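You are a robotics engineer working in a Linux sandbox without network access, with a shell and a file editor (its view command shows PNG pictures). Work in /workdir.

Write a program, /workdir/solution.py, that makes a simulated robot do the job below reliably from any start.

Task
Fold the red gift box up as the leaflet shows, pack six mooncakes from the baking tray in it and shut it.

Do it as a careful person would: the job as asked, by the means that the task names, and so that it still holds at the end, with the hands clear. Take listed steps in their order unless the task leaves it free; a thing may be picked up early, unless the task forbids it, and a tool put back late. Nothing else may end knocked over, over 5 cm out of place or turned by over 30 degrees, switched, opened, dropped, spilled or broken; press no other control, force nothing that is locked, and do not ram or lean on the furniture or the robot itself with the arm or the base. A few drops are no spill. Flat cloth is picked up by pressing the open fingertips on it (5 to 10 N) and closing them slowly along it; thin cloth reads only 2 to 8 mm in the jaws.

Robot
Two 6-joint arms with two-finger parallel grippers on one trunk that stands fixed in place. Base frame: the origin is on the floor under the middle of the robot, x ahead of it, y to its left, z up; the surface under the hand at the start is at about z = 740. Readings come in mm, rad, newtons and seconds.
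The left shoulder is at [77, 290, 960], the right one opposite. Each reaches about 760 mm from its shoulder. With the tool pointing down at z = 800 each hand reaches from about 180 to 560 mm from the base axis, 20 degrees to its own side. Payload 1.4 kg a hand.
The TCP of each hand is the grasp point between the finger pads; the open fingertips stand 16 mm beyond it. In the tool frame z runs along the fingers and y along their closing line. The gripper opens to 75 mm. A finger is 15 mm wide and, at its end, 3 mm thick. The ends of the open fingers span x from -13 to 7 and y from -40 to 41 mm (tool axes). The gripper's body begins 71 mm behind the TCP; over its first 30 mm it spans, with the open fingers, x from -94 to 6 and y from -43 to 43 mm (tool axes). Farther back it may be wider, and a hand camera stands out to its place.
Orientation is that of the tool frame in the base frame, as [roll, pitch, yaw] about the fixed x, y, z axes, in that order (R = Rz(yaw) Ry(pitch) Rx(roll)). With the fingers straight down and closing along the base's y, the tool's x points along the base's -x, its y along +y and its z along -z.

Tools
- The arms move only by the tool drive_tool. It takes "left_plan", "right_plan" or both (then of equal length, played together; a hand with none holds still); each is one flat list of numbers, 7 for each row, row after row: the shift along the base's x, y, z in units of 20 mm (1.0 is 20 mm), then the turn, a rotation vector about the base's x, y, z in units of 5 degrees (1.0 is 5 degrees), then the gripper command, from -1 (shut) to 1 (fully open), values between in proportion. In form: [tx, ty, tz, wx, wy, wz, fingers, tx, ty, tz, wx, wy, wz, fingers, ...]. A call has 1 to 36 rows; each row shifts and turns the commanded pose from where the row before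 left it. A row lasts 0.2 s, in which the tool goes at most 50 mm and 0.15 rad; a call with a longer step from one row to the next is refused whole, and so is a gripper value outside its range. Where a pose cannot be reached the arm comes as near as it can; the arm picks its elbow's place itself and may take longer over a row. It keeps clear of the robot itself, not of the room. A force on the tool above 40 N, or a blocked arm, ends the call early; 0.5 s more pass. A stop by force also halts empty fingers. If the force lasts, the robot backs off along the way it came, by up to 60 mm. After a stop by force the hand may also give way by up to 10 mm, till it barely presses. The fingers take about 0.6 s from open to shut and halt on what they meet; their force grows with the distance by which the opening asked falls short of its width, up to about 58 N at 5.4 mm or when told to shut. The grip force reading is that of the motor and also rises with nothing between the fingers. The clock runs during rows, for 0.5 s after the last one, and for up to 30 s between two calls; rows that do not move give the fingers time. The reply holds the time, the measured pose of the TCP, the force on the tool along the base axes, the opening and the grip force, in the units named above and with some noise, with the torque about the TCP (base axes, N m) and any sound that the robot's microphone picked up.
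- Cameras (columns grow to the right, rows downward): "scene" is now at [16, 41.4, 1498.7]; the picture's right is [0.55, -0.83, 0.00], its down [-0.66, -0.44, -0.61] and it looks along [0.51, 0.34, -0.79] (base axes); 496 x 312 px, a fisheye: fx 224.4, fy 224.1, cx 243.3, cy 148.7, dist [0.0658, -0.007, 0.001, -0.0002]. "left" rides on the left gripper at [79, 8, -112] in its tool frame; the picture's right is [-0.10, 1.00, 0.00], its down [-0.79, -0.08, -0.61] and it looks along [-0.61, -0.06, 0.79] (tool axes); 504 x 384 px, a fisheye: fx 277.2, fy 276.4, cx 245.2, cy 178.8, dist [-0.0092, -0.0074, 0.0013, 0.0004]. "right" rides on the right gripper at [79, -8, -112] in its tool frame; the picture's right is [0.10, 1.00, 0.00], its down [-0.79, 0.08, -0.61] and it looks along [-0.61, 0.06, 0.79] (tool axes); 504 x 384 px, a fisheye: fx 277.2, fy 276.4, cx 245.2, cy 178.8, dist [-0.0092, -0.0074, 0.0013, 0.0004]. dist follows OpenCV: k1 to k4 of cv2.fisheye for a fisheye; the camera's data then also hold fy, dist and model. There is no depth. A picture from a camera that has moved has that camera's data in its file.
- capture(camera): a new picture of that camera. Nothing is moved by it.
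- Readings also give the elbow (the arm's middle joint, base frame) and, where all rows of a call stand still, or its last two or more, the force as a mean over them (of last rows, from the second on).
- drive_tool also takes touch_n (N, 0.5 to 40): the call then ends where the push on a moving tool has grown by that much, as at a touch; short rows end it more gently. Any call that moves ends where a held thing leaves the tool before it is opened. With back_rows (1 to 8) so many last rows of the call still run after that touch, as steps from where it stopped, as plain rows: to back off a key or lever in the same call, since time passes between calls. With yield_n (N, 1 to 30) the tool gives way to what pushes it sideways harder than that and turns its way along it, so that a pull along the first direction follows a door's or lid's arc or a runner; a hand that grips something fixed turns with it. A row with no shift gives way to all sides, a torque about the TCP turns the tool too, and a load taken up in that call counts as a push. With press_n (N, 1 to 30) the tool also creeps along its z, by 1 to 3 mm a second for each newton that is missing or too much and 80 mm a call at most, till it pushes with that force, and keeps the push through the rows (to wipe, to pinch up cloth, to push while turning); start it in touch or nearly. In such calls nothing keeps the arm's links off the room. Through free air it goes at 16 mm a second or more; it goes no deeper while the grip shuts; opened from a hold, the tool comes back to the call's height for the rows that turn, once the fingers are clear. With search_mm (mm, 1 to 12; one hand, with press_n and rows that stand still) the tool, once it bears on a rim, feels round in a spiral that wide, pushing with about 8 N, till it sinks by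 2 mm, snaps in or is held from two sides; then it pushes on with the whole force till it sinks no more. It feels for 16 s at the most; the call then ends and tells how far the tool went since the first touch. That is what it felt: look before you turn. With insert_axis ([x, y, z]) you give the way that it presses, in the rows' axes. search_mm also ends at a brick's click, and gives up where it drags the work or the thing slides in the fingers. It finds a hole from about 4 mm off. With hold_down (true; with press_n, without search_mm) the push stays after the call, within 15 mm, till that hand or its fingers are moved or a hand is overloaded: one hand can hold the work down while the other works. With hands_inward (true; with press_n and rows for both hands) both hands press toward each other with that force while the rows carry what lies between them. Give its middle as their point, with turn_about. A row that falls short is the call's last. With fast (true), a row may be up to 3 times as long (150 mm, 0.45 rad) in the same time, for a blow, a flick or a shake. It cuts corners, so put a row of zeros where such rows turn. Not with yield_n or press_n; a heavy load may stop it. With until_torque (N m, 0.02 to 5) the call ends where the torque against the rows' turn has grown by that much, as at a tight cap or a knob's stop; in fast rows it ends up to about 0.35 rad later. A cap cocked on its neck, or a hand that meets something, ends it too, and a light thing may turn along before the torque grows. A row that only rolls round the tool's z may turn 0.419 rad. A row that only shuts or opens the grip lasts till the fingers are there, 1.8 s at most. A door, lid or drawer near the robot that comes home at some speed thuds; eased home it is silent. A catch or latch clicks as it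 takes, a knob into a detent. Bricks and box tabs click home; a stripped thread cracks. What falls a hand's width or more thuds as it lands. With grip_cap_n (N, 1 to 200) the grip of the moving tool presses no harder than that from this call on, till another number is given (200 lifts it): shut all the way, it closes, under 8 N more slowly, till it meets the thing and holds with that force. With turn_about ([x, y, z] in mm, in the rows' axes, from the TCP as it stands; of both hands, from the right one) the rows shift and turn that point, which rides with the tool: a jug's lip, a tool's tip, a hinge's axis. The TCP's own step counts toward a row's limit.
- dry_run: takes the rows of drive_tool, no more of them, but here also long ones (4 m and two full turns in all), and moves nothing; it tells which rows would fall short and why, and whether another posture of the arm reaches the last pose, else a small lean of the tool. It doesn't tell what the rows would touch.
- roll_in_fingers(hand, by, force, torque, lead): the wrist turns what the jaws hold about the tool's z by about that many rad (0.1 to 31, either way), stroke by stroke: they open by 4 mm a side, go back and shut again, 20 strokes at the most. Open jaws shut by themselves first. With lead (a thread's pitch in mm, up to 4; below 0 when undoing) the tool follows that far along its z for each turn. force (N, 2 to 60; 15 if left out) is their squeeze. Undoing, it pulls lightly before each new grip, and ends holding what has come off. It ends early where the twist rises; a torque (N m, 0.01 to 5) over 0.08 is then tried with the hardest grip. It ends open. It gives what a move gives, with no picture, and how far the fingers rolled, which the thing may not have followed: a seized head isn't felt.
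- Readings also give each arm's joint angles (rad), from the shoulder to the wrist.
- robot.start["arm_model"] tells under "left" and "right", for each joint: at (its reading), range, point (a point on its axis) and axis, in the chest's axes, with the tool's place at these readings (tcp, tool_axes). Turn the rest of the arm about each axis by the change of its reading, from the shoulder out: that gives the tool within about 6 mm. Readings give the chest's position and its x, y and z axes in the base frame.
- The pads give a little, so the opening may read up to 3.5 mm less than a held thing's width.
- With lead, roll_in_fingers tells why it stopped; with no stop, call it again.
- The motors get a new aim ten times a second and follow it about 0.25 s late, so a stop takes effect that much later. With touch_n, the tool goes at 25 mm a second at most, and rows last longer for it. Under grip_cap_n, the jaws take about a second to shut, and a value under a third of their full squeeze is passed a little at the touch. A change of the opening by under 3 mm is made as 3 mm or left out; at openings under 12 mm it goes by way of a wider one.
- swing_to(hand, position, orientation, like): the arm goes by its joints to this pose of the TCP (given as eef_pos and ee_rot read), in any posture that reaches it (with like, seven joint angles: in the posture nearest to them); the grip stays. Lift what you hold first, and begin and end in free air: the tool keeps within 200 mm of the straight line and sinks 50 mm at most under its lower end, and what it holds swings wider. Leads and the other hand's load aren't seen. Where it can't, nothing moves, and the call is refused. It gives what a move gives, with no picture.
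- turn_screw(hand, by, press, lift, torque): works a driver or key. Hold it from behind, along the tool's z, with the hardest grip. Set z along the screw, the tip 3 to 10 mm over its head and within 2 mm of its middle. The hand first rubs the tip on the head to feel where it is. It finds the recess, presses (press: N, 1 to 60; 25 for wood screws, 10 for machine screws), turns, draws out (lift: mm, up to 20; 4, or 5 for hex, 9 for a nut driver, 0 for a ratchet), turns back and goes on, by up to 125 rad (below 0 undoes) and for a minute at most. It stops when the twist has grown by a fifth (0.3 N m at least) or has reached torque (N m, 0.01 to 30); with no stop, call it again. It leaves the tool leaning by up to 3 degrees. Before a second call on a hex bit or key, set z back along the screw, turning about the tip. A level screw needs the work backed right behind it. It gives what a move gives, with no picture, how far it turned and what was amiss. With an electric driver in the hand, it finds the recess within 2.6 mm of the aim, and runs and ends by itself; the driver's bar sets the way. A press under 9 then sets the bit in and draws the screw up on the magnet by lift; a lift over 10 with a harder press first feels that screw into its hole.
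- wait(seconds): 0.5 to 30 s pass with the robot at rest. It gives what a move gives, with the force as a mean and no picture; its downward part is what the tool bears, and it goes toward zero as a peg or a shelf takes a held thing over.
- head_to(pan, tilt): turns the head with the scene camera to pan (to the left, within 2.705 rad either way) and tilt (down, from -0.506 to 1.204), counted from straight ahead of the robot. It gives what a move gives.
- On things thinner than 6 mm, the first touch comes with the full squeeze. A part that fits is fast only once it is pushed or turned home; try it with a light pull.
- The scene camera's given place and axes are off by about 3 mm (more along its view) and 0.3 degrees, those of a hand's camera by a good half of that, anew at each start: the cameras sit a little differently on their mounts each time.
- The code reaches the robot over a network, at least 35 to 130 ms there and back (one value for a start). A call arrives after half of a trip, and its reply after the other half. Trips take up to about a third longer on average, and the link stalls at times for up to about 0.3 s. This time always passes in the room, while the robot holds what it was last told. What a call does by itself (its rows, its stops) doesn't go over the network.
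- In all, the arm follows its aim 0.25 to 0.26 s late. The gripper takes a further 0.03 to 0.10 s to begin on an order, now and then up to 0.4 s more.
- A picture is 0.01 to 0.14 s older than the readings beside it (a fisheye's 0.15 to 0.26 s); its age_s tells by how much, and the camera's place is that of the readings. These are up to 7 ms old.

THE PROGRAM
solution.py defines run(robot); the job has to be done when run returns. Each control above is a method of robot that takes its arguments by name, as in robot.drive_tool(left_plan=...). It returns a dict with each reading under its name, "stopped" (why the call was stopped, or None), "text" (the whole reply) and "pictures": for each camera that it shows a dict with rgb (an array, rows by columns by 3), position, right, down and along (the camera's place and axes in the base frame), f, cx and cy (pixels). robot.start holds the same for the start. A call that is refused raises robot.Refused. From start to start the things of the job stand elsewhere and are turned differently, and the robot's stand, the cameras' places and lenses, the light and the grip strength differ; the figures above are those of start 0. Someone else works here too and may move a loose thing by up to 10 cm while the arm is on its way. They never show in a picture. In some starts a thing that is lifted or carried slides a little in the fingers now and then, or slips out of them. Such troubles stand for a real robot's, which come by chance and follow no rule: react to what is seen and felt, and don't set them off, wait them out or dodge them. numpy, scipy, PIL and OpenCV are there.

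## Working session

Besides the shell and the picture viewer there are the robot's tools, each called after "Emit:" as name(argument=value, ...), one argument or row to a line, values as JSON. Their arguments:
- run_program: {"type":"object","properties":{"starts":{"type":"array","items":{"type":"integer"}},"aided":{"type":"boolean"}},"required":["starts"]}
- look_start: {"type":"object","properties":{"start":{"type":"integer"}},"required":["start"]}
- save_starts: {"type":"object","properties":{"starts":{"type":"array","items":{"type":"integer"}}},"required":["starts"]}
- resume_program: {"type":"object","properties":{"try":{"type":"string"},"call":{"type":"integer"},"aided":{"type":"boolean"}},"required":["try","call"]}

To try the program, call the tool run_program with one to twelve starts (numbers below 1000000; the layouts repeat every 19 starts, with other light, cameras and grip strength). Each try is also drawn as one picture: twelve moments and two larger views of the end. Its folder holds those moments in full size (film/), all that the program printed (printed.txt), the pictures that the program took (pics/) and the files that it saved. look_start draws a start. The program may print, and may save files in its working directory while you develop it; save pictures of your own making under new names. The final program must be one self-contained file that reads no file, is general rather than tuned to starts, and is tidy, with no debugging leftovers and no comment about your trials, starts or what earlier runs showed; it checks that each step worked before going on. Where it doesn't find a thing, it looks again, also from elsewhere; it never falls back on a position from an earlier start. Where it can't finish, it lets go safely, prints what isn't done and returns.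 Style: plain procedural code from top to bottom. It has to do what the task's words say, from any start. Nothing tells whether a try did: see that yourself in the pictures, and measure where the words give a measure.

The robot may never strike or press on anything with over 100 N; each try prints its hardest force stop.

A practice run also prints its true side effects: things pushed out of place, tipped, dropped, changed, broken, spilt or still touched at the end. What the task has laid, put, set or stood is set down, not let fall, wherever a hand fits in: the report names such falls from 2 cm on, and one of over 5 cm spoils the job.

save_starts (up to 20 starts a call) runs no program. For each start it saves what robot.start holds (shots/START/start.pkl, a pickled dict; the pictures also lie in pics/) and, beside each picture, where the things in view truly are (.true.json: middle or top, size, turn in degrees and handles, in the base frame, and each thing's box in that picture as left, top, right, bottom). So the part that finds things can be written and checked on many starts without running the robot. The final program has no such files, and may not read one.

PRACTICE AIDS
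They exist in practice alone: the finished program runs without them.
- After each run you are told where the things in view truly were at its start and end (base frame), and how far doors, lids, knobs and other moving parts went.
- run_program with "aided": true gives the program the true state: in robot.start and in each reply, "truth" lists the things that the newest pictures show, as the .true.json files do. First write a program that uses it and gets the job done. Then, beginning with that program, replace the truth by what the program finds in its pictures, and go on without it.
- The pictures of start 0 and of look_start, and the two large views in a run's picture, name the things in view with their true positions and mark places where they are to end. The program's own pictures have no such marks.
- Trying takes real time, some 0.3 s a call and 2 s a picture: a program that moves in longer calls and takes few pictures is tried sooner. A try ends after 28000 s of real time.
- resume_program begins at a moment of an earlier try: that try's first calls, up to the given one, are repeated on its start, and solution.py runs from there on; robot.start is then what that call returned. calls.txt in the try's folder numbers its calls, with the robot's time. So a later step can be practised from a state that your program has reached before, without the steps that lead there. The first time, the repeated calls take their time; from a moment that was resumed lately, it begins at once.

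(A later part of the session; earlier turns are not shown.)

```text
Broken off while shutting the lid: the box has moved.
Broken off while shutting the lid: the box has moved.
Broken off while shutting the lid: the box has moved.
Broken off while shutting the lid: the box has moved.
Broken off while shutting the lid: the box has moved.
Broken off while shutting the lid: the box has moved.

start 81: the program ran to its end; ended at 1349 s after 649 calls; force stops 0; side effects: none; picture: runs/114_start81/film.png
truly, at the start (base frame, mm): red gift box middle [460.0, 163.0, 741.0], turned -63.0 degrees; mooncake middle [364.0, -188.0, 756.0], turned 105.0 degrees; red gift box inside top [461.0, 164.0, 743.0], turned -63.0 degrees; mooncake middle [366.0, -109.0, 756.0], turned 88.0 degrees; mooncake middle [526.0, -113.0, 756.0], turned 156.0 degrees; mooncake middle [446.0, -111.0, 756.0], turned 122.0 degrees; mooncake middle [444.0, -191.0, 756.0], turned 139.0 degrees; mooncake middle [524.0, -193.0, 756.0], turned 173.0 degrees; red gift box inner wall middle [320.0, 93.0, 741.0], turned to -0.0 degrees (shut 90.0, open 0.0); red gift box wall top middle [344.0, 106.0, 741.0], turned to -0.0 degrees (shut 90.0, open 0.0); red gift box front wall middle [369.0, 118.0, 741.0], turned to -0.0 degrees (shut 90.0, open 0.0); baking tray middle [445.0, -151.0, 746.0], turned -92.0 degrees; red gift box left front ear middle [312.0, 230.0, 741.0], turned to -0.0 degrees (shut 90.0, open 0.0); red gift box right front ear middle [425.0, 5.0, 741.0], turned to -0.0 degrees (shut 90.0, open 0.0); red gift box left side middle [403.0, 276.0, 741.0], turned to 0.0 degrees (shut 90.0, open 0.0); red gift box right side middle [516.0, 51.0, 741.0], turned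 to 0.0 degrees (shut 90.0, open 0.0)
truly, at the end (base frame, mm): red gift box inside top [363.0, 126.0, 743.0], turned -46.0 degrees; red gift box left side middle [292.0, 198.0, 766.0], turned to 90.4 degrees (shut 90.0, open 0.0); red gift box left lid wing middle [301.0, 195.0, 769.0], turned to 102.6 degrees (shut 90.0, open 0.0); baking tray middle [445.0, -151.0, 746.0], turned -92.0 degrees; red gift box back wall middle [418.0, 178.0, 766.0], turned to 87.6 degrees (shut 90.0, open 0.0); red gift box lid middle [367.0, 130.0, 787.0], turned to 95.0 degrees (shut 90.0, open 0.0); red gift box wall top middle [308.0, 74.0, 791.0], turned to 88.5 degrees (shut 90.0, open 0.0); red gift box lid flap middle [314.0, 80.0, 764.0], turned to 84.7 degrees (shut 90.0, open 0.0); red gift box front wall middle [306.0, 72.0, 766.0], turned to 89.4 degrees (shut 90.0, open 0.0); yellow t-shirt middle [666.0, -362.0, 752.0], its own corners (two of the hem, then the upper outer ends) [[541.0, -291.0, 742.0], [554.0, -288.0, 752.0], [642.0, -372.0, 756.0], [647.0, -388.0, 745.0]], the middle of its top edge [568.0, -433.0, 749.0], 25% lying open; red gift box right lid wing middle [429.0, 61.0, 769.0], turned to 102.0 degrees (shut 90.0, open 0.0)
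truly, parts that move: red gift box inner wall turns from 90 (shut) to 0 (open) degrees: -0 at the start, -0 to 110 on the way, 90.7 at the end; red gift box wall top turns from 90 (shut) to 0 (open) degrees: -0 at the start, -0 to 98.4 on the way, 88.5 at the end; red gift box front wall turns from 90 (shut) to 0 (open) degrees: -0 at the start, -0 to 90.6 on the way, 89.4 at the end; red gift box left front ear turns from 90 (shut) to 0 (open) degrees: -0 at the start, -64.9 to 148.8 on the way, 89.6 at the end; red gift box right front ear turns from 90 (shut) to 0 (open) degrees: -0 at the start, -58.3 to 145.2 on the way, 89.6 at the end; red gift box left side turns from 90 (shut) to 0 (open) degrees: 0 at the start, 0 to 156.6 on the way, 90.4 at the end; red gift box right side turns from 90 (shut) to 0 (open) degrees: 0 at the start, 0 to 154.8 on the way, 90 at the end; red gift box left back ear turns from 90 (shut) to 0 (open) degrees: 0 at the start, -64.8 to 152.5 on the way, 89.5 at the end

start 83: the program ran to its end; ended at 846 s after 352 calls; force stops 0; side effects: none; picture: runs/114_start83/film.png
truly, at the start (base frame, mm): red gift box middle [279.0, 132.0, 741.0], turned -36.0 degrees; mooncake middle [444.0, -21.0, 756.0], turned 172.0 degrees; red gift box inside top [280.0, 133.0, 743.0], turned -36.0 degrees; mooncake middle [391.0, -81.0, 756.0], turned 138.0 degrees; mooncake middle [497.0, 38.0, 756.0], turned -154.0 degrees; mooncake middle [451.0, -134.0, 756.0], turned 155.0 degrees; mooncake middle [557.0, -15.0, 756.0], turned -137.0 degrees; mooncake middle [504.0, -74.0, 756.0], turned -171.0 degrees; red gift box right side middle [382.0, 58.0, 741.0], turned to 0.0 degrees (shut 90.0, open 0.0);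 red gift box back wall middle [338.0, 214.0, 741.0], turned to -0.0 degrees (shut 90.0, open 0.0); red gift box right front ear middle [322.0, -25.0, 741.0], turned to -0.0 degrees (shut 90.0, open 0.0); red gift box front wall middle [220.0, 49.0, 741.0], turned to -0.0 degrees (shut 90.0, open 0.0); red gift box right back ear middle [440.0, 140.0, 741.0], turned to 0.0 degrees (shut 90.0, open 0.0); red gift box wall top middle [204.0, 27.0, 741.0], turned to -0.0 degrees (shut 90.0, open 0.0); red gift box left side middle [176.0, 205.0, 741.0], turned to 0.0 degrees (shut 90.0, open 0.0); red gift box inner wall middle [188.0, 4.0, 741.0], turned to -0.0 degrees (shut 90.0, open 0.0)
truly, at the end (base frame, mm): red gift box middle [415.0, 214.0, 741.0], turned -75.0 degrees; mooncake middle [444.0, -22.0, 756.0], turned 172.0 degrees; red gift box inside top [417.0, 214.0, 743.0], turned -75.0 degrees; mooncake middle [391.0, -81.0, 756.0], turned 138.0 degrees; mooncake middle [497.0, 38.0, 756.0], turned -154.0 degrees; mooncake middle [451.0, -134.0, 756.0], turned 155.0 degrees; mooncake middle [557.0, -15.0, 756.0], turned -137.0 degrees; mooncake middle [504.0, -75.0, 756.0], turned -171.0 degrees; red gift box left side middle [388.0, 312.0, 766.0], turned to 90.1 degrees (shut 90.0, open 0.0); gift box leaflet middle [238.0, 638.0, 873.0], turned -49.0 degrees; red gift box wall top middle [345.0, 194.0, 791.0], turned to 85.8 degrees (shut 90.0, open 0.0); red gift box left back ear middle [468.0, 305.0, 766.0], turned to 86.5 degrees (shut 90.0, open 0.0); red gift box inner wall middle [348.0, 195.0, 767.0], turned to 93.3 degrees (shut 90.0, open 0.0); red gift box front wall middle [341.0, 193.0, 766.0], turned to 89.4 degrees (shut 90.0, open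 0.0); red gift box left lid wing middle [574.0, 378.0, 772.0], turned to 1.4 degrees (shut 90.0, open 0.0); red gift box back wall middle [512.0, 241.0, 748.0], turned to 14.3 degrees (shut 90.0, open 0.0)
truly, parts that move: red gift box right side turns from 90 (shut) to 0 (open) degrees: 0 at the start, 0 to 142.3 on the way, 90.3 at the end; red gift box back wall turns from 90 (shut) to 0 (open) degrees: -0 at the start, -1.3 to 37.9 on the way, 14.3 at the end; red gift box right front ear turns from 90 (shut) to 0 (open) degrees: -0 at the start, -17.2 to 142.6 on the way, 89.6 at the end; red gift box front wall turns from 90 (shut) to 0 (open) degrees: -0 at the start, -0 to 91 on the way, 89.4 at the end; red gift box right back ear turns from 90 (shut) to 0 (open) degrees: 0 at the start, -17.2 to 152.8 on the way, 86.1 at the end; red gift box wall top turns from 90 (shut) to 0 (open) degrees: -0 at the start, -0 to 98 on the way, 85.8 at the end; red gift box left side turns from 90 (shut) to 0 (open) degrees: 0 at the start, 0 to 144 on the way, 90.1 at the end; red gift box inner wall turns from 90 (shut) to 0 (open) degrees: -0 at the start, -0 to 110.7 on the way, 93.3 at the end
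Broken off while starting the left wing: no pose of the hands fits.
Broken off while starting the left wing: no pose of the hands fits.
Broken off while starting the left wing: no pose of the hands fits.
Broken off while starting the left wing: no pose of the hands fits.

start 85: the program ran to its end; ended at 1632 s after 754 calls; force stops 0; side effects: none; picture: runs/114_start85/film.png
truly, at the start (base frame, mm): red gift box middle [385.0, 110.0, 741.0], turned -25.0 degrees; mooncake middle [613.0, -220.0, 756.0], turned -133.0 degrees; red gift box inside top [386.0, 112.0, 743.0], turned -25.0 degrees; mooncake middle [668.0, -162.0, 756.0], turned -116.0 degrees; mooncake middle [555.0, -166.0, 756.0], turned -99.0 degrees; mooncake middle [497.0, -111.0, 756.0], turned -65.0 degrees; mooncake middle [552.0, -52.0, 756.0], turned -48.0 degrees; mooncake middle [610.0, -107.0, 756.0], turned -82.0 degrees; red gift box left front ear middle [227.0, 71.0, 741.0], turned to -0.0 degrees (shut 90.0, open 0.0); red gift box front wall middle [342.0, 19.0, 741.0], turned to -0.0 degrees (shut 90.0, open 0.0); red gift box left side middle [271.0, 164.0, 741.0], turned to 0.0 degrees (shut 90.0, open 0.0); red gift box wall top middle [330.0, -6.0, 741.0], turned to -0.0 degrees (shut 90.0, open 0.0); red gift box right front ear middle [455.0, -36.0, 741.0], turned to -0.0 degrees (shut 90.0, open 0.0); red gift box inner wall middle [318.0, -31.0, 741.0], turned to -0.0 degrees (shut 90.0, open 0.0); baking tray middle [583.0, -136.0, 746.0], turned 47.0 degrees; red gift box left back ear middle [314.0, 255.0, 741.0], turned to 0.0 degrees (shut 90.0, open 0.0)
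truly, at the end (base frame, mm): red gift box inside top [344.0, 113.0, 743.0], turned -47.0 degrees; gift box leaflet middle [246.0, 591.0, 873.0], turned -46.0 degrees; red gift box left side middle [274.0, 187.0, 766.0], turned to 90.1 degrees (shut 90.0, open 0.0); red gift box back wall middle [400.0, 165.0, 766.0], turned to 87.7 degrees (shut 90.0, open 0.0); red gift box lid middle [348.0, 117.0, 787.0], turned to 95.0 degrees (shut 90.0, open 0.0); red gift box wall top middle [289.0, 62.0, 791.0], turned to 89.5 degrees (shut 90.0, open 0.0); red gift box lid flap middle [295.0, 68.0, 764.0], turned to 84.7 degrees (shut 90.0, open 0.0); red gift box front wall middle [286.0, 60.0, 766.0], turned to 89.4 degrees (shut 90.0, open 0.0); baking tray middle [583.0, -136.0, 746.0], turned 46.0 degrees; red gift box right lid wing middle [409.0, 47.0, 769.0], turned to 103.1 degrees (shut 90.0, open 0.0); red gift box right side middle [412.0, 37.0, 766.0], turned to 89.7 degrees (shut 90.0, open 0.0)
truly, parts that move: red gift box left front ear turns from 90 (shut) to 0 (open) degrees: -0 at the start, -24.6 to 147.6 on the way, 89.6 at the end; red gift box front wall turns from 90 (shut) to 0 (open) degrees: -0 at the start, -0 to 90.6 on the way, 89.4 at the end; red gift box left side turns from 90 (shut) to 0 (open) degrees: 0 at the start, 0 to 144.9 on the way, 90.1 at the end; red gift box wall top turns from 90 (shut) to 0 (open) degrees: -0 at the start, -0 to 98.5 on the way, 89.5 at the end; red gift box right front ear turns from 90 (shut) to 0 (open) degrees: -0 at the start, -28.8 to 158.2 on the way, 89.6 at the end; red gift box inner wall turns from 90 (shut) to 0 (open) degrees: -0 at the start, -0 to 108.9 on the way, 89.6 at the end; red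 gift box left back ear turns from 90 (shut) to 0 (open) degrees: 0 at the start, -24.6 to 154.5 on the way, 89.5 at the end; red gift box left lid wing turns from 90 (shut) to 0 (open) degrees: 0 at the start, 0 to 172 on the way, 101.3 at the end
Broken off while starting the right side: a stroke was cut short.
Broken off while starting the right side: the arm cannot follow.
Broken off while folding the right back ear in: a stroke was cut short.
Broken off while folding the right back ear in: a stroke was cut short.

start 86: the program ran to its end; ended at 1498 s after 728 calls; force stops 0; side effects: none; picture: runs/114_start86/film.png
truly, at the start (base frame, mm): red gift box middle [348.0, 223.0, 741.0], turned -72.0 degrees; mooncake middle [584.0, 12.0, 756.0], turned -59.0 degrees; red gift box inside top [350.0, 223.0, 743.0], turned -72.0 degrees; mooncake middle [612.0, -165.0, 756.0], turned -144.0 degrees; mooncake middle [677.0, -118.0, 756.0], turned -127.0 degrees; mooncake middle [630.0, -53.0, 756.0], turned -93.0 degrees; mooncake middle [565.0, -100.0, 756.0], turned -110.0 degrees; mooncake middle [519.0, -35.0, 756.0], turned -76.0 degrees; red gift box back wall middle [444.0, 254.0, 741.0], turned to -0.0 degrees (shut 90.0, open 0.0); red gift box right side middle [388.0, 103.0, 741.0], turned to 0.0 degrees (shut 90.0, open 0.0); red gift box front wall middle [252.0, 191.0, 741.0], turned to -0.0 degrees (shut 90.0, open 0.0); red gift box right back ear middle [483.0, 134.0, 741.0], turned to 0.0 degrees (shut 90.0, open 0.0); red gift box left side middle [309.0, 343.0, 741.0], turned to 0.0 degrees (shut 90.0, open 0.0); red gift box wall top middle [226.0, 182.0, 741.0], turned to -0.0 degrees (shut 90.0, open 0.0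); red gift box right front ear middle [290.0, 71.0, 741.0], turned to -0.0 degrees (shut 90.0, open 0.0); red gift box left back ear middle [405.0, 374.0, 741.0], turned to 0.0 degrees (shut 90.0, open 0.0)
truly, at the end (base frame, mm): red gift box inside top [336.0, 125.0, 743.0], turned -48.0 degrees; gift box leaflet middle [318.0, 655.0, 873.0], turned -56.0 degrees; red gift box left side middle [267.0, 199.0, 766.0], turned to 89.5 degrees (shut 90.0, open 0.0); red gift box left lid wing middle [276.0, 195.0, 769.0], turned to 101.8 degrees (shut 90.0, open 0.0); red gift box back wall middle [392.0, 175.0, 766.0], turned to 89.2 degrees (shut 90.0, open 0.0); red gift box lid middle [339.0, 127.0, 787.0], turned to 93.4 degrees (shut 90.0, open 0.0); red gift box wall top middle [280.0, 75.0, 791.0], turned to 80.9 degrees (shut 90.0, open 0.0); red gift box inner wall middle [283.0, 77.0, 768.0], turned to 98.2 degrees (shut 90.0, open 0.0); red gift box lid flap middle [286.0, 80.0, 764.0], turned to 86.6 degrees (shut 90.0, open 0.0); red gift box front wall middle [278.0, 72.0, 766.0], turned to 89.5 degrees (shut 90.0, open 0.0); red gift box right lid wing middle [400.0, 56.0, 769.0], turned to 101.7 degrees (shut 90.0, open 0.0); red gift box right side middle [403.0, 48.0, 766.0], turned to 90.0 degrees (shut 90.0, open 0.0)
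truly, parts that move: red gift box back wall turns from 90 (shut) to 0 (open) degrees: -0 at the start, -7.5 to 90.5 on the way, 89.2 at the end; red gift box right side turns from 90 (shut) to 0 (open) degrees: 0 at the start, 0 to 150.1 on the way, 90 at the end; red gift box front wall turns from 90 (shut) to 0 (open) degrees: -0 at the start, -0 to 90.6 on the way, 89.5 at the end; red gift box right back ear turns from 90 (shut) to 0 (open) degrees: 0 at the start, -42.2 to 160.5 on the way, 90.2 at the end; red gift box left side turns from 90 (shut) to 0 (open) degrees: 0 at the start, 0 to 148.1 on the way, 89.5 at the end; red gift box wall top turns from 90 (shut) to 0 (open) degrees: -0 at the start, -0 to 97.8 on the way, 80.9 at the end; red gift box right front ear turns from 90 (shut) to 0 (open) degrees: -0 at the start, -42.2 to 149.8 on the way, 89.6 at the end; red gift box left back ear turns from 90 (shut) to 0 (open) degrees: 0 at the start, -34 to 154.9 on the way, 89.5 at the end
Broken off while folding the right back ear in: a stroke was cut short.
Broken off while folding the right back ear in: a stroke was cut short.
Broken off while folding the right back ear in: a stroke was cut short.

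start 88: the program ran to its end; ended at 1266 s after 579 calls; force stops 0; side effects: none; picture: runs/114_start88/film.png
truly, at the start (base frame, mm): red gift box middle [353.0, 246.0, 741.0], turned -50.0 degrees; mooncake middle [661.0, 79.0, 756.0], turned -141.0 degrees; red gift box inside top [354.0, 247.0, 743.0], turned -50.0 degrees; mooncake middle [548.0, 80.0, 756.0], turned 168.0 degrees; mooncake middle [491.0, 24.0, 756.0], turned 134.0 degrees; mooncake middle [547.0, -33.0, 756.0], turned 151.0 degrees; mooncake middle [604.0, 23.0, 756.0], turned -175.0 degrees; mooncake middle [605.0, 136.0, 756.0], turned -158.0 degrees; red gift box left side middle [271.0, 342.0, 741.0], turned to 0.0 degrees (shut 90.0, open 0.0); red gift box back wall middle [430.0, 312.0, 741.0], turned to -0.0 degrees (shut 90.0, open 0.0); red gift box front wall middle [276.0, 180.0, 741.0], turned to -0.0 degrees (shut 90.0, open 0.0); red gift box left back ear middle [348.0, 407.0, 741.0], turned to 0.0 degrees (shut 90.0, open 0.0); red gift box wall top middle [255.0, 162.0, 741.0], turned to -0.0 degrees (shut 90.0, open 0.0); red gift box left front ear middle [193.0, 275.0, 741.0], turned to -0.0 degrees (shut 90.0, open 0.0); red gift box right side middle [435.0, 150.0, 741.0], turned to 0.0 degrees (shut 90.0, open 0.0); red gift box inner wall middle [234.0, 144.0, 741.0], turned to -0.0 degrees (shut 90.0, open 0.0)
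truly, at the end (base frame, mm): red gift box middle [366.0, 134.0, 741.0], turned -46.0 degrees; mooncake middle [308.0, 159.0, 755.0], turned 146.0 degrees; red gift box inside top [367.0, 136.0, 743.0], turned -46.0 degrees; mooncake middle [353.0, 197.0, 755.0], turned -91.0 degrees; mooncake middle [386.0, 72.0, 755.0], turned 49.0 degrees; mooncake middle [390.0, 157.0, 755.0], turned -63.0 degrees; mooncake middle [437.0, 110.0, 755.0], turned -169.0 degrees; mooncake middle [492.0, 22.0, 756.0], turned 133.0 degrees; red gift box left lid wing middle [425.0, 323.0, 821.0], turned to 100.6 degrees (shut 90.0, open 0.0); red gift box left back ear middle [369.0, 240.0, 766.0], turned to 85.2 degrees (shut 90.0, open 0.0); red gift box lid flap middle [539.0, 303.0, 860.0], turned to 59.0 degrees (shut 90.0, open 0.0); red gift box left side middle [295.0, 207.0, 766.0], turned to 89.9 degrees (shut 90.0, open 0.0); red gift box lid middle [495.0, 260.0, 803.0], turned to -0.1 degrees (shut 90.0, open 0.0); red gift box back wall middle [436.0, 203.0, 754.0], turned to 30.8 degrees (shut 90.0, open 0.0); red gift box wall top middle [314.0, 83.0, 791.0], turned to 86.2 degrees (shut 90.0, open 0.0); red gift box right lid wing middle [557.0, 187.0, 821.0], turned to 95.8 degrees (shut 90.0, open 0.0)
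truly, parts that move: red gift box left side turns from 90 (shut) to 0 (open) degrees: 0 at the start, 0 to 149.1 on the way, 89.9 at the end; red gift box back wall turns from 90 (shut) to 0 (open) degrees: -0 at the start, -1.3 to 38.8 on the way, 30.8 at the end; red gift box front wall turns from 90 (shut) to 0 (open) degrees: -0 at the start, -0 to 90.6 on the way, 89.4 at the end; red gift box left back ear turns from 90 (shut) to 0 (open) degrees: 0 at the start, -38.4 to 151.8 on the way, 85.2 at the end; red gift box wall top turns from 90 (shut) to 0 (open) degrees: -0 at the start, -0 to 98.1 on the way, 86.2 at the end; red gift box left front ear turns from 90 (shut) to 0 (open) degrees: -0 at the start, -38.5 to 148.1 on the way, 89.6 at the end; red gift box right side turns from 90 (shut) to 0 (open) degrees: 0 at the start, 0 to 144 on the way, 90.9 at the end; red gift box inner wall turns from 90 (shut) to 0 (open) degrees: -0 at the start, -0 to 109.4 on the way, 92.9 at the end
Broken off while packing mooncake 3: the cake has moved.
Broken off while packing mooncake 5: no pose of the hands fits.
Broken off while packing mooncake 5: no pose of the hands fits.
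Broken off while packing mooncake 5: no pose of the hands fits.
Broken off while packing mooncake 5: no pose of the hands fits.

start 90: the program ran to its end; ended at 1443 s after 668 calls; force stops 0; side effects: none; picture: runs/114_start90/film.png
truly, at the start (base frame, mm): red gift box middle [370.0, 162.0, 741.0], turned -115.0 degrees; mooncake middle [307.0, -108.0, 756.0], turned 87.0 degrees; red gift box inside top [372.0, 161.0, 743.0], turned -115.0 degrees; mooncake middle [467.0, -116.0, 756.0], turned 155.0 degrees; mooncake middle [387.0, -112.0, 756.0], turned 121.0 degrees; mooncake middle [463.0, -196.0, 756.0], turned 172.0 degrees; mooncake middle [303.0, -188.0, 756.0], turned 104.0 degrees; mooncake middle [383.0, -192.0, 756.0], turned 138.0 degrees; red gift box right side middle [317.0, 47.0, 741.0], turned to 0.0 degrees (shut 90.0, open 0.0); red gift box right front ear middle [224.0, 91.0, 741.0], turned to -0.0 degrees (shut 90.0, open 0.0); red gift box front wall middle [278.0, 204.0, 741.0], turned to -0.0 degrees (shut 90.0, open 0.0); red gift box right back ear middle [408.0, 5.0, 741.0], turned to 0.0 degrees (shut 90.0, open 0.0); baking tray middle [385.0, -152.0, 746.0], turned -93.0 degrees; red gift box wall top middle [253.0, 216.0, 741.0], turned to -0.0 degrees (shut 90.0, open 0.0); red gift box back wall middle [462.0, 119.0, 741.0], turned to -0.0 degrees (shut 90.0, open 0.0); red gift box inner wall middle [228.0, 228.0, 741.0], turned to -0.0 degrees (shut 90.0, open 0.0)
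truly, at the end (base frame, mm): red gift box inside top [348.0, 117.0, 743.0], turned -47.0 degrees; baking tray middle [385.0, -152.0, 746.0], turned -93.0 degrees; red gift box left side middle [277.0, 189.0, 766.0], turned to 90.8 degrees (shut 90.0, open 0.0); red gift box left lid wing middle [285.0, 186.0, 769.0], turned to 100.9 degrees (shut 90.0, open 0.0); red gift box back wall middle [403.0, 169.0, 766.0], turned to 89.7 degrees (shut 90.0, open 0.0); yellow t-shirt middle [566.0, -362.0, 752.0], its own corners (two of the hem, then the upper outer ends) [[441.0, -291.0, 742.0], [454.0, -288.0, 752.0], [542.0, -372.0, 756.0], [547.0, -388.0, 745.0]], the middle of its top edge [468.0, -433.0, 749.0], 25% lying open; red gift box lid middle [351.0, 119.0, 787.0], turned to 92.9 degrees (shut 90.0, open 0.0); red gift box wall top middle [293.0, 65.0, 791.0], turned to 80.3 degrees (shut 90.0, open 0.0); red gift box inner wall middle [296.0, 68.0, 768.0], turned to 98.8 degrees (shut 90.0, open 0.0); red gift box lid flap middle [299.0, 71.0, 764.0], turned to 87.2 degrees (shut 90.0, open 0.0); red gift box front wall middle [291.0, 63.0, 766.0], turned to 89.5 degrees (shut 90.0, open 0.0); red gift box right lid wing middle [414.0, 50.0, 769.0], turned to 99.0 degrees (shut 90.0, open 0.0); red gift box right side middle [417.0, 42.0, 766.0], turned to 89.5 degrees (shut 90.0, open 0.0)
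truly, parts that move: red gift box right side turns from 90 (shut) to 0 (open) degrees: 0 at the start, 0 to 146.2 on the way, 89.5 at the end; red gift box right front ear turns from 90 (shut) to 0 (open) degrees: -0 at the start, -27.9 to 143.5 on the way, 89.9 at the end; red gift box front wall turns from 90 (shut) to 0 (open) degrees: -0 at the start, -0 to 91.3 on the way, 89.5 at the end; red gift box right back ear turns from 90 (shut) to 0 (open) degrees: 0 at the start, -27.9 to 142.1 on the way, 89.6 at the end; red gift box wall top turns from 90 (shut) to 0 (open) degrees: -0 at the start, -0 to 97 on the way, 80.3 at the end; red gift box back wall turns from 90 (shut) to 0 (open) degrees: -0 at the start, -1.4 to 90.5 on the way, 89.7 at the end; red gift box inner wall turns from 90 (shut) to 0 (open) degrees: -0 at the start, -0 to 109.8 on the way, 98.8 at the end; red gift box left front ear turns from 90 (shut) to 0 (open) degrees: -0 at the start, -61.7 to 151.8 on the way, 89.6 at the end
Broken off while folding the right front ear in: a stroke was cut short.
Broken off while rolling the front wall over the ears: a stroke was cut short.

start 91: the program ran to its end; ended at 1437 s after 688 calls; force stops 0; side effects: none; picture: runs/114_start91/film.png
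truly, at the start (base frame, mm): red gift box middle [295.0, 119.0, 741.0], turned -39.0 degrees; mooncake middle [490.0, -47.0, 756.0], turned 32.0 degrees; red gift box inside top [296.0, 120.0, 743.0], turned -39.0 degrees; mooncake middle [508.0, -225.0, 756.0], turned 117.0 degrees; mooncake middle [423.0, -89.0, 756.0], turned 49.0 degrees; mooncake middle [465.0, -157.0, 756.0], turned 83.0 degrees; mooncake middle [576.0, -182.0, 756.0], turned 100.0 degrees; mooncake middle [533.0, -114.0, 756.0], turned 66.0 degrees; red gift box front wall middle [231.0, 40.0, 741.0], turned to -0.0 degrees (shut 90.0, open 0.0); red gift box wall top middle [214.0, 18.0, 741.0], turned to -0.0 degrees (shut 90.0, open 0.0); red gift box inner wall middle [196.0, -3.0, 741.0], turned to -0.0 degrees (shut 90.0, open 0.0); red gift box right front ear middle [328.0, -40.0, 741.0], turned to -0.0 degrees (shut 90.0, open 0.0); red gift box left side middle [197.0, 198.0, 741.0], turned to 0.0 degrees (shut 90.0, open 0.0); red gift box left front ear middle [133.0, 119.0, 741.0], turned to -0.0 degrees (shut 90.0, open 0.0); red gift box right side middle [393.0, 39.0, 741.0], turned to 0.0 degrees (shut 90.0, open 0.0); baking tray middle [499.0, -136.0, 746.0], turned -148.0 degrees
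truly, at the end (base frame, mm): red gift box inside top [357.0, 130.0, 743.0], turned -47.0 degrees; gift box leaflet middle [347.0, 661.0, 873.0], turned -42.0 degrees; red gift box left side middle [286.0, 202.0, 766.0], turned to 89.8 degrees (shut 90.0, open 0.0); red gift box back wall middle [412.0, 181.0, 766.0], turned to 89.0 degrees (shut 90.0, open 0.0); red gift box lid middle [360.0, 132.0, 787.0], turned to 93.6 degrees (shut 90.0, open 0.0); baking tray middle [499.0, -136.0, 746.0], turned -148.0 degrees; red gift box wall top middle [302.0, 78.0, 791.0], turned to 85.6 degrees (shut 90.0, open 0.0); red gift box lid flap middle [308.0, 83.0, 764.0], turned to 86.4 degrees (shut 90.0, open 0.0); red gift box inner wall middle [305.0, 81.0, 767.0], turned to 93.5 degrees (shut 90.0, open 0.0); red gift box front wall middle [300.0, 76.0, 766.0], turned to 89.4 degrees (shut 90.0, open 0.0); red gift box right lid wing middle [423.0, 62.0, 769.0], turned to 98.5 degrees (shut 90.0, open 0.0); red gift box right side middle [426.0, 54.0, 766.0], turned to 89.6 degrees (shut 90.0, open 0.0)
truly, parts that move: red gift box front wall turns from 90 (shut) to 0 (open) degrees: -0 at the start, -0 to 91.3 on the way, 89.4 at the end; red gift box wall top turns from 90 (shut) to 0 (open) degrees: -0 at the start, -0 to 96.8 on the way, 85.6 at the end; red gift box inner wall turns from 90 (shut) to 0 (open) degrees: -0 at the start, -0 to 109.1 on the way, 93.5 at the end; red gift box right front ear turns from 90 (shut) to 0 (open) degrees: -0 at the start, -7.5 to 142.9 on the way, 89.6 at the end; red gift box left side turns from 90 (shut) to 0 (open) degrees: 0 at the start, 0 to 145.7 on the way, 89.8 at the end; red gift box left front ear turns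 from 90 (shut) to 0 (open) degrees: -0 at the start, -26.8 to 149.9 on the way, 89.6 at the end; red gift box right side turns from 90 (shut) to 0 (open) degrees: 0 at the start, 0 to 138.1 on the way, 89.6 at the end; red gift box left lid wing turns from 90 (shut) to 0 (open) degrees: 0 at the start, 0 to 172 on the way, 101.4 at the end
Broken off while rolling the front wall over the ears: a stroke was cut short.
Broken off while rolling the front wall over the ears: a stroke was cut short.
Broken off while packing mooncake 5: a stroke was cut short.

start 92: the program ran to its end; ended at 1481 s after 739 calls; force stops 0; side effects: none; picture: runs/114_start92/film.png
truly, at the start (base frame, mm): red gift box middle [284.0, 142.0, 741.0], turned -50.0 degrees; mooncake middle [490.0, -178.0, 756.0], turned 152.0 degrees; red gift box inside top [285.0, 143.0, 743.0], turned -50.0 degrees; mooncake middle [546.0, -122.0, 756.0], turned -174.0 degrees; mooncake middle [547.0, -9.0, 756.0], turned -157.0 degrees; mooncake middle [433.0, -121.0, 756.0], turned 135.0 degrees; mooncake middle [603.0, -65.0, 756.0], turned -140.0 degrees; mooncake middle [490.0, -65.0, 756.0], turned 169.0 degrees; red gift box back wall middle [362.0, 207.0, 741.0], turned to -0.0 degrees (shut 90.0, open 0.0); red gift box right back ear middle [442.0, 109.0, 741.0], turned to 0.0 degrees (shut 90.0, open 0.0); red gift box right side middle [364.0, 45.0, 741.0], turned to 0.0 degrees (shut 90.0, open 0.0); red gift box lid middle [436.0, 268.0, 741.0], turned to 0.0 degrees (shut 90.0, open 0.0); red gift box right lid wing middle [512.0, 181.0, 741.0], turned to 0.0 degrees (shut 90.0, open 0.0); red gift box left back ear middle [281.0, 303.0, 741.0], turned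 to 0.0 degrees (shut 90.0, open 0.0); red gift box left side middle [203.0, 239.0, 741.0], turned to 0.0 degrees (shut 90.0, open 0.0); red gift box front wall middle [206.0, 78.0, 741.0], turned to -0.0 degrees (shut 90.0, open 0.0)
truly, at the end (base frame, mm): red gift box inside top [350.0, 124.0, 743.0], turned -46.0 degrees; gift box leaflet middle [303.0, 655.0, 873.0], turned -51.0 degrees; red gift box left side middle [279.0, 197.0, 766.0], turned to 89.7 degrees (shut 90.0, open 0.0); red gift box left lid wing middle [288.0, 193.0, 769.0], turned to 103.0 degrees (shut 90.0, open 0.0); red gift box back wall middle [405.0, 176.0, 766.0], turned to 89.4 degrees (shut 90.0, open 0.0); red gift box lid middle [353.0, 127.0, 787.0], turned to 93.3 degrees (shut 90.0, open 0.0); red gift box wall top middle [296.0, 73.0, 791.0], turned to 87.3 degrees (shut 90.0, open 0.0); baking tray middle [519.0, -95.0, 746.0], turned -45.0 degrees; red gift box lid flap middle [301.0, 78.0, 764.0], turned to 86.8 degrees (shut 90.0, open 0.0); red gift box inner wall middle [299.0, 75.0, 767.0], turned to 91.8 degrees (shut 90.0, open 0.0); red gift box front wall middle [293.0, 70.0, 766.0], turned to 89.4 degrees (shut 90.0, open 0.0); red gift box right lid wing middle [415.0, 58.0, 769.0], turned to 103.0 degrees (shut 90.0, open 0.0); red gift box right side middle [419.0, 50.0, 766.0], turned to 89.5 degrees (shut 90.0, open 0.0)
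truly, parts that move: red gift box back wall turns from 90 (shut) to 0 (open) degrees: -0 at the start, -6.4 to 90.5 on the way, 89.4 at the end; red gift box right back ear turns from 90 (shut) to 0 (open) degrees: 0 at the start, -21 to 154.5 on the way, 89.6 at the end; red gift box right side turns from 90 (shut) to 0 (open) degrees: 0 at the start, 0 to 143.6 on the way, 89.5 at the end; red gift box lid turns from 90 (shut) to 0 (open) degrees: 0 at the start, -1 to 93.3 on the way, 93.3 at the end; red gift box right lid wing turns from 90 (shut) to 0 (open) degrees: 0 at the start, 0 to 172 on the way, 103 at the end; red gift box left back ear turns from 90 (shut) to 0 (open) degrees: 0 at the start, -57.9 to 151.9 on the way, 89.6 at the end; red gift box left side turns from 90 (shut) to 0 (open) degrees: 0 at the start, 0 to 154.4 on the way, 89.7 at the end; red gift box front wall turns from 90 (shut) to 0 (open) degrees: -0 at the start, -0 to 90.9 on the way, 89.4 at the end
Broken off while folding the right back ear in: a stroke was cut short.

start 94: the program ran to its end; ended at 1050 s after 426 calls; force stops 1, the hardest at 41 N; side effects: none; picture: runs/114_start94/film.png
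truly, at the start (base frame, mm): red gift box middle [373.0, 197.0, 741.0], turned -74.0 degrees; mooncake middle [477.0, -68.0, 756.0], turned 163.0 degrees; red gift box inside top [374.0, 197.0, 743.0], turned -74.0 degrees; mooncake middle [397.0, -75.0, 756.0], turned 129.0 degrees; mooncake middle [404.0, -155.0, 756.0], turned 146.0 degrees; mooncake middle [317.0, -82.0, 756.0], turned 95.0 degrees; mooncake middle [324.0, -162.0, 756.0], turned 112.0 degrees; mooncake middle [484.0, -148.0, 756.0], turned -180.0 degrees; red gift box right front ear middle [308.0, 48.0, 741.0], turned to -0.0 degrees (shut 90.0, open 0.0); red gift box wall top middle [248.0, 162.0, 741.0], turned to -0.0 degrees (shut 90.0, open 0.0); red gift box inner wall middle [222.0, 154.0, 741.0], turned to -0.0 degrees (shut 90.0, open 0.0); red gift box front wall middle [275.0, 169.0, 741.0], turned to -0.0 degrees (shut 90.0, open 0.0); red gift box right side middle [407.0, 75.0, 741.0], turned to 0.0 degrees (shut 90.0, open 0.0); red gift box left front ear middle [240.0, 290.0, 741.0], turned to -0.0 degrees (shut 90.0, open 0.0); red gift box left side middle [338.0, 318.0, 741.0], turned to 0.0 degrees (shut 90.0, open 0.0); red gift box right back ear middle [504.0, 103.0, 741.0], turned to 0.0 degrees (shut 90.0, open 0.0)
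truly, at the end (base frame, mm): red gift box middle [438.0, 118.0, 741.0], turned -82.0 degrees; mooncake middle [477.0, -68.0, 756.0], turned 163.0 degrees; red gift box inside top [440.0, 118.0, 743.0], turned -82.0 degrees; mooncake middle [397.0, -75.0, 756.0], turned 129.0 degrees; mooncake middle [404.0, -155.0, 756.0], turned 146.0 degrees; mooncake middle [317.0, -82.0, 756.0], turned 95.0 degrees; mooncake middle [324.0, -162.0, 756.0], turned 112.0 degrees; mooncake middle [484.0, -148.0, 756.0], turned -180.0 degrees; red gift box left side middle [424.0, 219.0, 766.0], turned to 90.0 degrees (shut 90.0, open 0.0); baking tray middle [400.0, -115.0, 746.0], turned -85.0 degrees; red gift box wall top middle [365.0, 108.0, 791.0], turned to 80.8 degrees (shut 90.0, open 0.0); red gift box left back ear middle [503.0, 202.0, 766.0], turned to 84.5 degrees (shut 90.0, open 0.0); red gift box front wall middle [362.0, 107.0, 766.0], turned to 89.5 degrees (shut 90.0, open 0.0); yellow t-shirt middle [616.0, -312.0, 752.0], its own corners (two of the hem, then the upper outer ends) [[491.0, -241.0, 742.0], [504.0, -238.0, 752.0], [592.0, -322.0, 756.0], [597.0, -338.0, 745.0]], the middle of its top edge [518.0, -383.0, 749.0], 25% lying open; red gift box left lid wing middle [619.0, 253.0, 772.0], turned to 53.1 degrees (shut 90.0, open 0.0); red gift box right side middle [453.0, 18.0, 766.0], turned to 89.9 degrees (shut 90.0, open 0.0)
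truly, parts that move: red gift box right front ear turns from 90 (shut) to 0 (open) degrees: -0 at the start, -39.7 to 149.6 on the way, 89.6 at the end; red gift box wall top turns from 90 (shut) to 0 (open) degrees: -0 at the start, -0 to 98.3 on the way, 80.8 at the end; red gift box inner wall turns from 90 (shut) to 0 (open) degrees: -0 at the start, -0 to 110 on the way, 98.2 at the end; red gift box front wall turns from 90 (shut) to 0 (open) degrees: -0 at the start, -0 to 90.6 on the way, 89.5 at the end; red gift box right side turns from 90 (shut) to 0 (open) degrees: 0 at the start, 0 to 149.4 on the way, 89.9 at the end; red gift box left front ear turns from 90 (shut) to 0 (open) degrees: -0 at the start, -55.4 to 148.5 on the way, 89.6 at the end; red gift box left side turns from 90 (shut) to 0 (open) degrees: 0 at the start, 0 to 153.7 on the way, 90 at the end; red gift box right back ear turns from 90 (shut) to 0 (open) degrees: 0 at the start, -39.6 to 151.8 on the way, 85.6 at the end
Broken off while folding the right back ear in: a stroke was cut short.
Broken off while rolling the front wall over the ears: a stroke was cut short.
Broken off while folding the left wing: the right hand was stopped on its way.
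Broken off while folding the left wing: the right hand was stopped on its way.
Broken off while folding the left wing: the right hand was stopped on its way.
Broken off while folding the left wing: the right hand was stopped on its way.
Broken off while folding the left wing: the right hand was stopped on its way.
Broken off while folding the left wing: the right hand was stopped on its way.
Broken off while folding the left wing: the right hand was stopped on its way.
Broken off while folding the left wing: the right hand was stopped on its way.
Broken off while folding the left wing: the right hand was stopped on its way.
Broken off while folding the left wing: the right hand was stopped on its way.
Broken off while folding the left wing: the right hand was stopped on its way.
```

```bash
cd /workdir; tail -12 runs/114_start77/log.txt | cut -c1-220; echo; grep -n "=====\|TROUBLE\|MOVE\|PLAN\|DONE" runs/114_start77/log.txt | tail -32 | cut -c1-150
```

```text
#592 look scene n=300 ok=1.00 chi=0 mis=428 box [298.4 205.7  14.3] err [-1.6  2.7  0.3]  |  back=13
   alt 2001 0.96 -> 1991 0.96 {'right wing': 28}
#589 look right n=85 ok=0.96 chi=1 mis=1984 box [298.7 205.9  14.3] err [-1.3  2.9  0.3]  |  rw=28 rbe=84
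Traceback (most recent call last):
  File "solution.py", line 2637, in run
    else: work_through(job_steps())
          ~~~~~~~~~~~~^^^^^^^^^^^^^
  File "solution.py", line 2528, in work_through
    raise Failed(f"{step.what} did not work")
<run_path>.Failed: folding the right wing did not work

FAILED

353:PLAN    0 lock r  z[ 0.1  0.2 -1. ]x[-0.   1.   0.2] hold ('left side', (-10, 118)) z[ 0.  0. -1.]x[-1.  0.  0.]
404:DONE rolling the front wall over the ears call 344 t 794 | ls=90 lfe=90 lbe=86 front=89 top=90 inner=89 rfe=85
405:DONE pressing the tabs home call 344 t 794 | ls=90 lfe=90 lbe=86 front=89 top=90 inner=89 rfe=85
406:===== starting the back wall
407:PLAN    0 tilt l (35, 118) z[ 0.4  0.  -0.9]x[-0.9  0.  -0.4]
419:DONE starting the back wall call 355 t 821 | ls=90 lfe=90 lbe=86 front=89 top=90 inner=89 back=18 rfe=85
420:===== starting the left wing
421:PLAN    0 twist l (228, 111) z[ 0.4 -0.4 -0.8]x[-0.9 -0.1 -0.5]
432:DONE starting the left wing call 366 t 842 | ls=90 lfe=90 lbe=86 front=89 top=90 inner=89 back=16 lw=52 rfe=85
433:===== folding the left wing
442:MOVE [396.9 185.2  28.7] [300 210  10] inf 4.268289165415397
443:PLAN    0 shift l (0, 122) z[-0.3  0.1 -1. ]x[-1.   0.1  0.3]
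452:PLAN    0 sweep l (200, 138) z[ 0. -0. -1.]x[-0.2 -1.  -0. ] hold ((145, -60),) z[ 0.3  0.3 -0.9]x[-0.7  0.7  0. ]
480:DONE folding the left wing call 403 t 932 | ls=91 lfe=90 lbe=86 front=89 top=90 inner=89 back=15 lw=102 rfe=85
481:===== starting the right wing
482:PLAN    0 twist r (228, -111) z[ 0.7  0.5 -0.6]x[-0.7  0.3 -0.6]
486:TROUBLE a panel has moved
490:===== starting the right wing
491:PLAN    0 twist r (228, -111) z[ 0.7  0.5 -0.5]x[-0.7  0.3 -0.6]
504:DONE starting the right wing call 419 t 970 | ls=91 lfe=90 lbe=86 front=89 top=90 inner=89 back=16 lw=102 rfe=85
505:===== folding the right wing
506:PLAN    0 sweep r (200, -138) z[ 0.7 -0.4 -0.6]x[ 0.2 -0.7  0.7] hold ((225, 10),) z[ 0.  -0.2 -1. ]x[-0.7  0.7 -0.2]
534:===== folding the right wing
535:PLAN    0 sweep r (200, -138) z[ 0.7 -0.4 -0.6]x[ 0.2 -0.7  0.7] hold ((185, 10),) z[ 0.  -0.2 -1. ]x[-1. -0. -0.]
562:===== folding the right wing
563:PLAN    0 sweep r (200, -138) z[ 0.7 -0.4 -0.6]x[ 0.2 -0.7  0.7] hold ((185, 10),) z[ 0.  -0.2 -1. ]x[-1. -0. -0.]
592:===== folding the right wing
594:PLAN    0 sweep r (200, -138) z[ 0.7 -0.4 -0.6]x[ 0.2 -0.7  0.7] hold ((225, 10),) z[ 0.2 -0.2 -1. ]x[-1.  -0.  -0.2]
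628:===== folding the right wing
631:PLAN    0 sweep r (200, -138) z[ 0.7 -0.4 -0.6]x[ 0.2 -0.7  0.7] hold ((185, 10),) z[ 0.  -0.2 -1. ]x[-1. -0. -0.]
660:===== folding the right wing
662:PLAN    0 sweep r (200, -138) z[ 0.7 -0.4 -0.6]x[ 0.2 -0.7  0.7] hold ((225, 10),) z[ 0.  -0.2 -1. ]x[-1. -0. -0.]
```

```bash
cd /workdir; cat s.sh f.sh v.sh; grep -n "=====\|TROUBLE\|MOVE\|PLAN\|DONE\|place" runs/114_start83/log.txt | tail -75 | head -40 | cut -c1-150
```

```text
#!/bin/bash
# s.sh dir [from-call] [to-call]: one line for each attempt
python3 - "$@" <<'PY'
import sys,re
d=sys.argv[1]; a=int(sys.argv[2]) if len(sys.argv)>2 else 0; b=int(sys.argv[3]) if len(sys.argv)>3 else 1e9
n=0; cur=None; out=[]; seen={}; start={}
def flush():
    if cur and a<=cur[1]<=b:
        ch=' '.join(f'{k}={v}' for k,v in seen.items() if abs(v-start.get(k,0))>=4)
        print(f'#{cur[1]}',cur[0],*cur[2],'|',ch,cur[3])
for l in open(f'/workdir/runs/{d}/log.txt'):
    m=re.match(r'#(\d+)',l)
    if m: n=int(m.group(1))
    if l.startswith('====='):
        flush(); start=dict(seen); cur=[''.join(w[0] for w in l.split()[1:] if w!='the'),n,[],'']
    elif cur:
        if l.startswith('TROUBLE'): cur[2].append(f'!{"".join(w[0] for w in l.split()[2:])}@{n}')
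        elif l.startswith('MOVE'): cur[2].append('mv')
        elif l.startswith('UNSEEN'): cur[2].append('un')
        elif l.startswith('HEARD'): cur[2].append(l.split(None,2)[2].strip()[:14])
        elif ' look ' in l:
            for k,v in re.findall(r'(\w+)=(-?\d+)(?= |$)',l.split('|')[1]): seen[k]=int(v)
            m=re.search(r'OFF (.*?) \|',l); cur[3]=' '.join('~'+x for x in m.group(1).split() if abs(eval(x.split('=')[1].replace('/','-(')+')'))>8) if m else ''
    if re.match(r'FINISHED|FAILED|\w*Error|Failed',l): flush(); cur=None; print(l.strip()[:100])
PY
#!/bin/bash
# f.sh dir from to [width] [keep-regex]
/workdir/v.sh $1 $2 $3 400 | grep -v '^ alt' | sed -E 's/box=\[[^]]*\]//; s/ t=[0-9]+//; s/ gap 0 [0-9]+//; s/ tip / /; s/ +/ /g' | python3 -c "
import sys,re
k='${5:-.}'
for l in sys.stdin:
    a,b,c=l.rstrip().partition('|')
    if l.startswith('wait'): a,b,c='wait','|',l[4:]
    print((a+b+' '.join(w for w in c.split() if re.match(k,w)))[:${4:-150}])"
#!/bin/bash
# v.sh dir [from-call] [to-call] [width]: full log between calls;  v.sh dir s : summary
f=/workdir/runs/$1/log.txt
if [ "$2" = s ]; then grep -E '^(DONE|TROUBLE|MOVE|FAILED|FINISHED|[A-Za-z]*Error|Failed|Interrupted)|look scene.*OFF' $f | sed -E 's/ +/ /g; s/\|.*(DONE|$)//; s/n=[0-9]+ //; s/chi=[0-9]+ //; s/([0-9])\.[0-9]{3,}/\1/g' | cut -c1-${3:-110}
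else awk -v a=$2 -v b=$3 '{ if (match($0,/^#[0-9]+/)) n=substr($0,2,RLENGTH-1)+0; if (n>=a && n<=b) print }' $f | sed -E 's/\.[0-9]([] ])/\1/g; s/\. / /g; s/\.\]/]/g; s/ +/ /g; s/\[ /[/g; s/ \]/]/g' | sed "s/\['stops so far.*//" | cut -c1-${4:-170}; fi
378:===== starting the back wall
379:PLAN    0 tilt l (35, 118) z[ 0.4  0.  -0.9]x[-0.9 -0.  -0.4]
392:DONE starting the back wall call 348 t 815 | lbe=86 back=14 ls=90 front=89 top=86 inner=93 rs=5 rfe=90 lfe=90 rbe=87
393:===== starting the left wing
394:   place [360 190  20] 6 inf
395:   place [400 230  20] 11 inf
396:   place [340 230  10] 13 inf
397:   place [360 190  40] 13 inf
398:   place [320 170  30] 15 inf
399:   place [340 250  30] 15 inf
400:   place [300 210  20] 17 inf
401:   place [400 250   0] 17 inf
402:   place [400 230  40] 17 inf
403:   place [380 190  30] 20 inf
404:   place [300 250   0] 20 inf
405:   place [420 230  10] 21 inf
406:   place [320 210  40] 21 inf
407:   place [300 130  40] 22 inf
408:   place [285 180  10] 22 inf
409:   place [420 250  30] 22 inf
410:TROUBLE no pose of the hands fits
412:===== starting the left wing
413:   place [360 190  20] 6 inf
414:   place [400 230  20] 11 inf
415:   place [340 230  10] 13 inf
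416:   place [360 190  40] 13 inf
417:   place [320 170  30] 15 inf
418:   place [340 250  30] 15 inf
419:   place [300 210  20] 17 inf
420:   place [400 250   0] 17 inf
421:   place [400 230  40] 17 inf
422:   place [380 190  30] 20 inf
423:   place [300 250   0] 20 inf
424:   place [420 230  10] 21 inf
425:   place [320 210  40] 21 inf
426:   place [300 130  40] 22 inf
427:   place [285 180  10] 22 inf
428:   place [420 250  30] 22 inf
429:TROUBLE no pose of the hands fits
431:===== starting the left wing
```

```bash
cd /workdir; sed -n 379,393p runs/114_start83/log.txt | grep look | cut -c1-200; echo; ./f.sh 114_start77 419 448 140 'r|back|lid'
```

```text
#339 look left n=183 ok=0.90 chi=9 mis=-294 box [412.1 219.9  16.1] err [-5.9  6.9  1.1] OFF top=90/86 inner=89/93 |  rs=90
#348 look scene n=379 ok=1.00 chi=0 mis=3649 box [409.7 220.8  16.2] err [-5.3  6.8  1.2] OFF top=90/86 inner=89/93 |  back=14
#346 look left n=158 ok=0.92 chi=6 mis=-680 box [409.7 220.9  16.1] err [-5.3  6.9  1.1] OFF front=94/89 top=90/86 inner=89/93 |  rs=90

#419 look scene n=307 ok=1.00 chi=8 mis=269 box [299 205 14] err [-1 2 0] |
#420 l [229 7 100] e [0 1 -0] [] F [-6 1 -0] |rw=37 rbe=87
#421 look left n=132 ok=0.95 chi=11 mis=-1006 box [299 205 14] err [-0 2 0] |rw=37 rbe=87
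#423 l [232 4 6] e [3 -1 2] [0] F [2 1 22] |rw=37 back=15 rbe=87
#424 r [218 -204 129] e [5 -2 5] [] F [-3 -1 -0] |rw=37 back=15 rbe=87
#426 r [217 -202 50] e [5 -0 5] [0, 36] F [-3 -2 1] |rw=37 back=15 rbe=87
#427 r [212 -161 48] e [-0 28 4] [0, 36] F [-1 -3 2] |rw=37 back=15 rbe=87
#428 r [209 -147 27] e [-6 27 -8] [0, 52] F [2 2 -1] |rw=31 back=15 rbe=87
#429 r [221 -151 41] e [2 23 2] [0, 52] F [5 4 -1] |rw=31 back=15 rbe=87
#430 r [217 -160 33] e [1 15 -1] [0, 52] F [0 0 -1] |rw=31 back=15 rbe=87
#431 r [216 -133 25] e [4 7 3] [0, 68] F [7 5 -1] |rw=31 back=15 rbe=87
#432 r [200 -100 26] e [3 15 2] [0, 85] F [-3 -1 -0] |rw=30 rbe=87 back=15 rs=89
#433 r [195 -83 24] e [-2 15 -2] [0, 101] F [5 5 -0] |rw=30 rbe=87 back=15 rs=89
#434 r [201 -79 27] e [0 10 1] [0, 117] F [-5 -3 1] |rw=30 rbe=87 back=15 rs=89
#435 r [195 -75 12] e [-5 7 -6] [0, 133] F [-2 -1 0] |rw=30 rbe=87 back=15 rs=89
#436 r [196 -73 6] e [-6 2 -9] [0, 149] F [-5 -3 1] |rw=30 rbe=87 back=15 rs=89
#437 r [201 -70 4] e [-3 -0 -4] [0, 165] F [-5 -3 2] |rw=30 rbe=87 back=15 rs=89
#438 r [201 -69 5] e [-2 0 -3] [0, 165] F [7 4 0] |rw=30 rbe=87 back=15 rs=89
wait|rw=30 rbe=87 back=15 rs=89
#440 r [202 -119 95] e [2 0 -3] [0, 98] F [-3 -2 -2] |rw=30 back=15 rbe=87
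#441 l [228 5 95] e [-1 -0 -5] [] F [-1 -0 -0] |rw=30 rbe=87 back=16
#443 r [-124 -509 248] e [5 0 4] [] F [1 0 1] gap 74 0 |rw=30 rbe=87
RECALL right [5 1 4]
#444 l [33 201 243] e [1 -0 -1] [] F [1 -0 0] gap 74 0 |
#445 look scene n=308 ok=1.00 chi=0 mis=334 box [298 205 14] err [-1 2 0] |
#442 look right n=167 ok=0.98 chi=6 mis=-1645 box [298 205 14] err [-1 2 0] |rw=30 rbe=87
===== folding the right wing
PLAN 0 sweep r (200, -138) z[0 -0 -0]x[0 -0 0] hold ((185, 10),) z[0 -0 -1]x[-1 -0 -0]
#446 l [186 10 99] e [1 0 -0] [] F [-4 1 0] |rw=30 rbe=87
#447 look left n=89 ok=0.96 chi=0 mis=-566 box [298 205 14] err [-1 2 0] |rw=30 rbe=87
```

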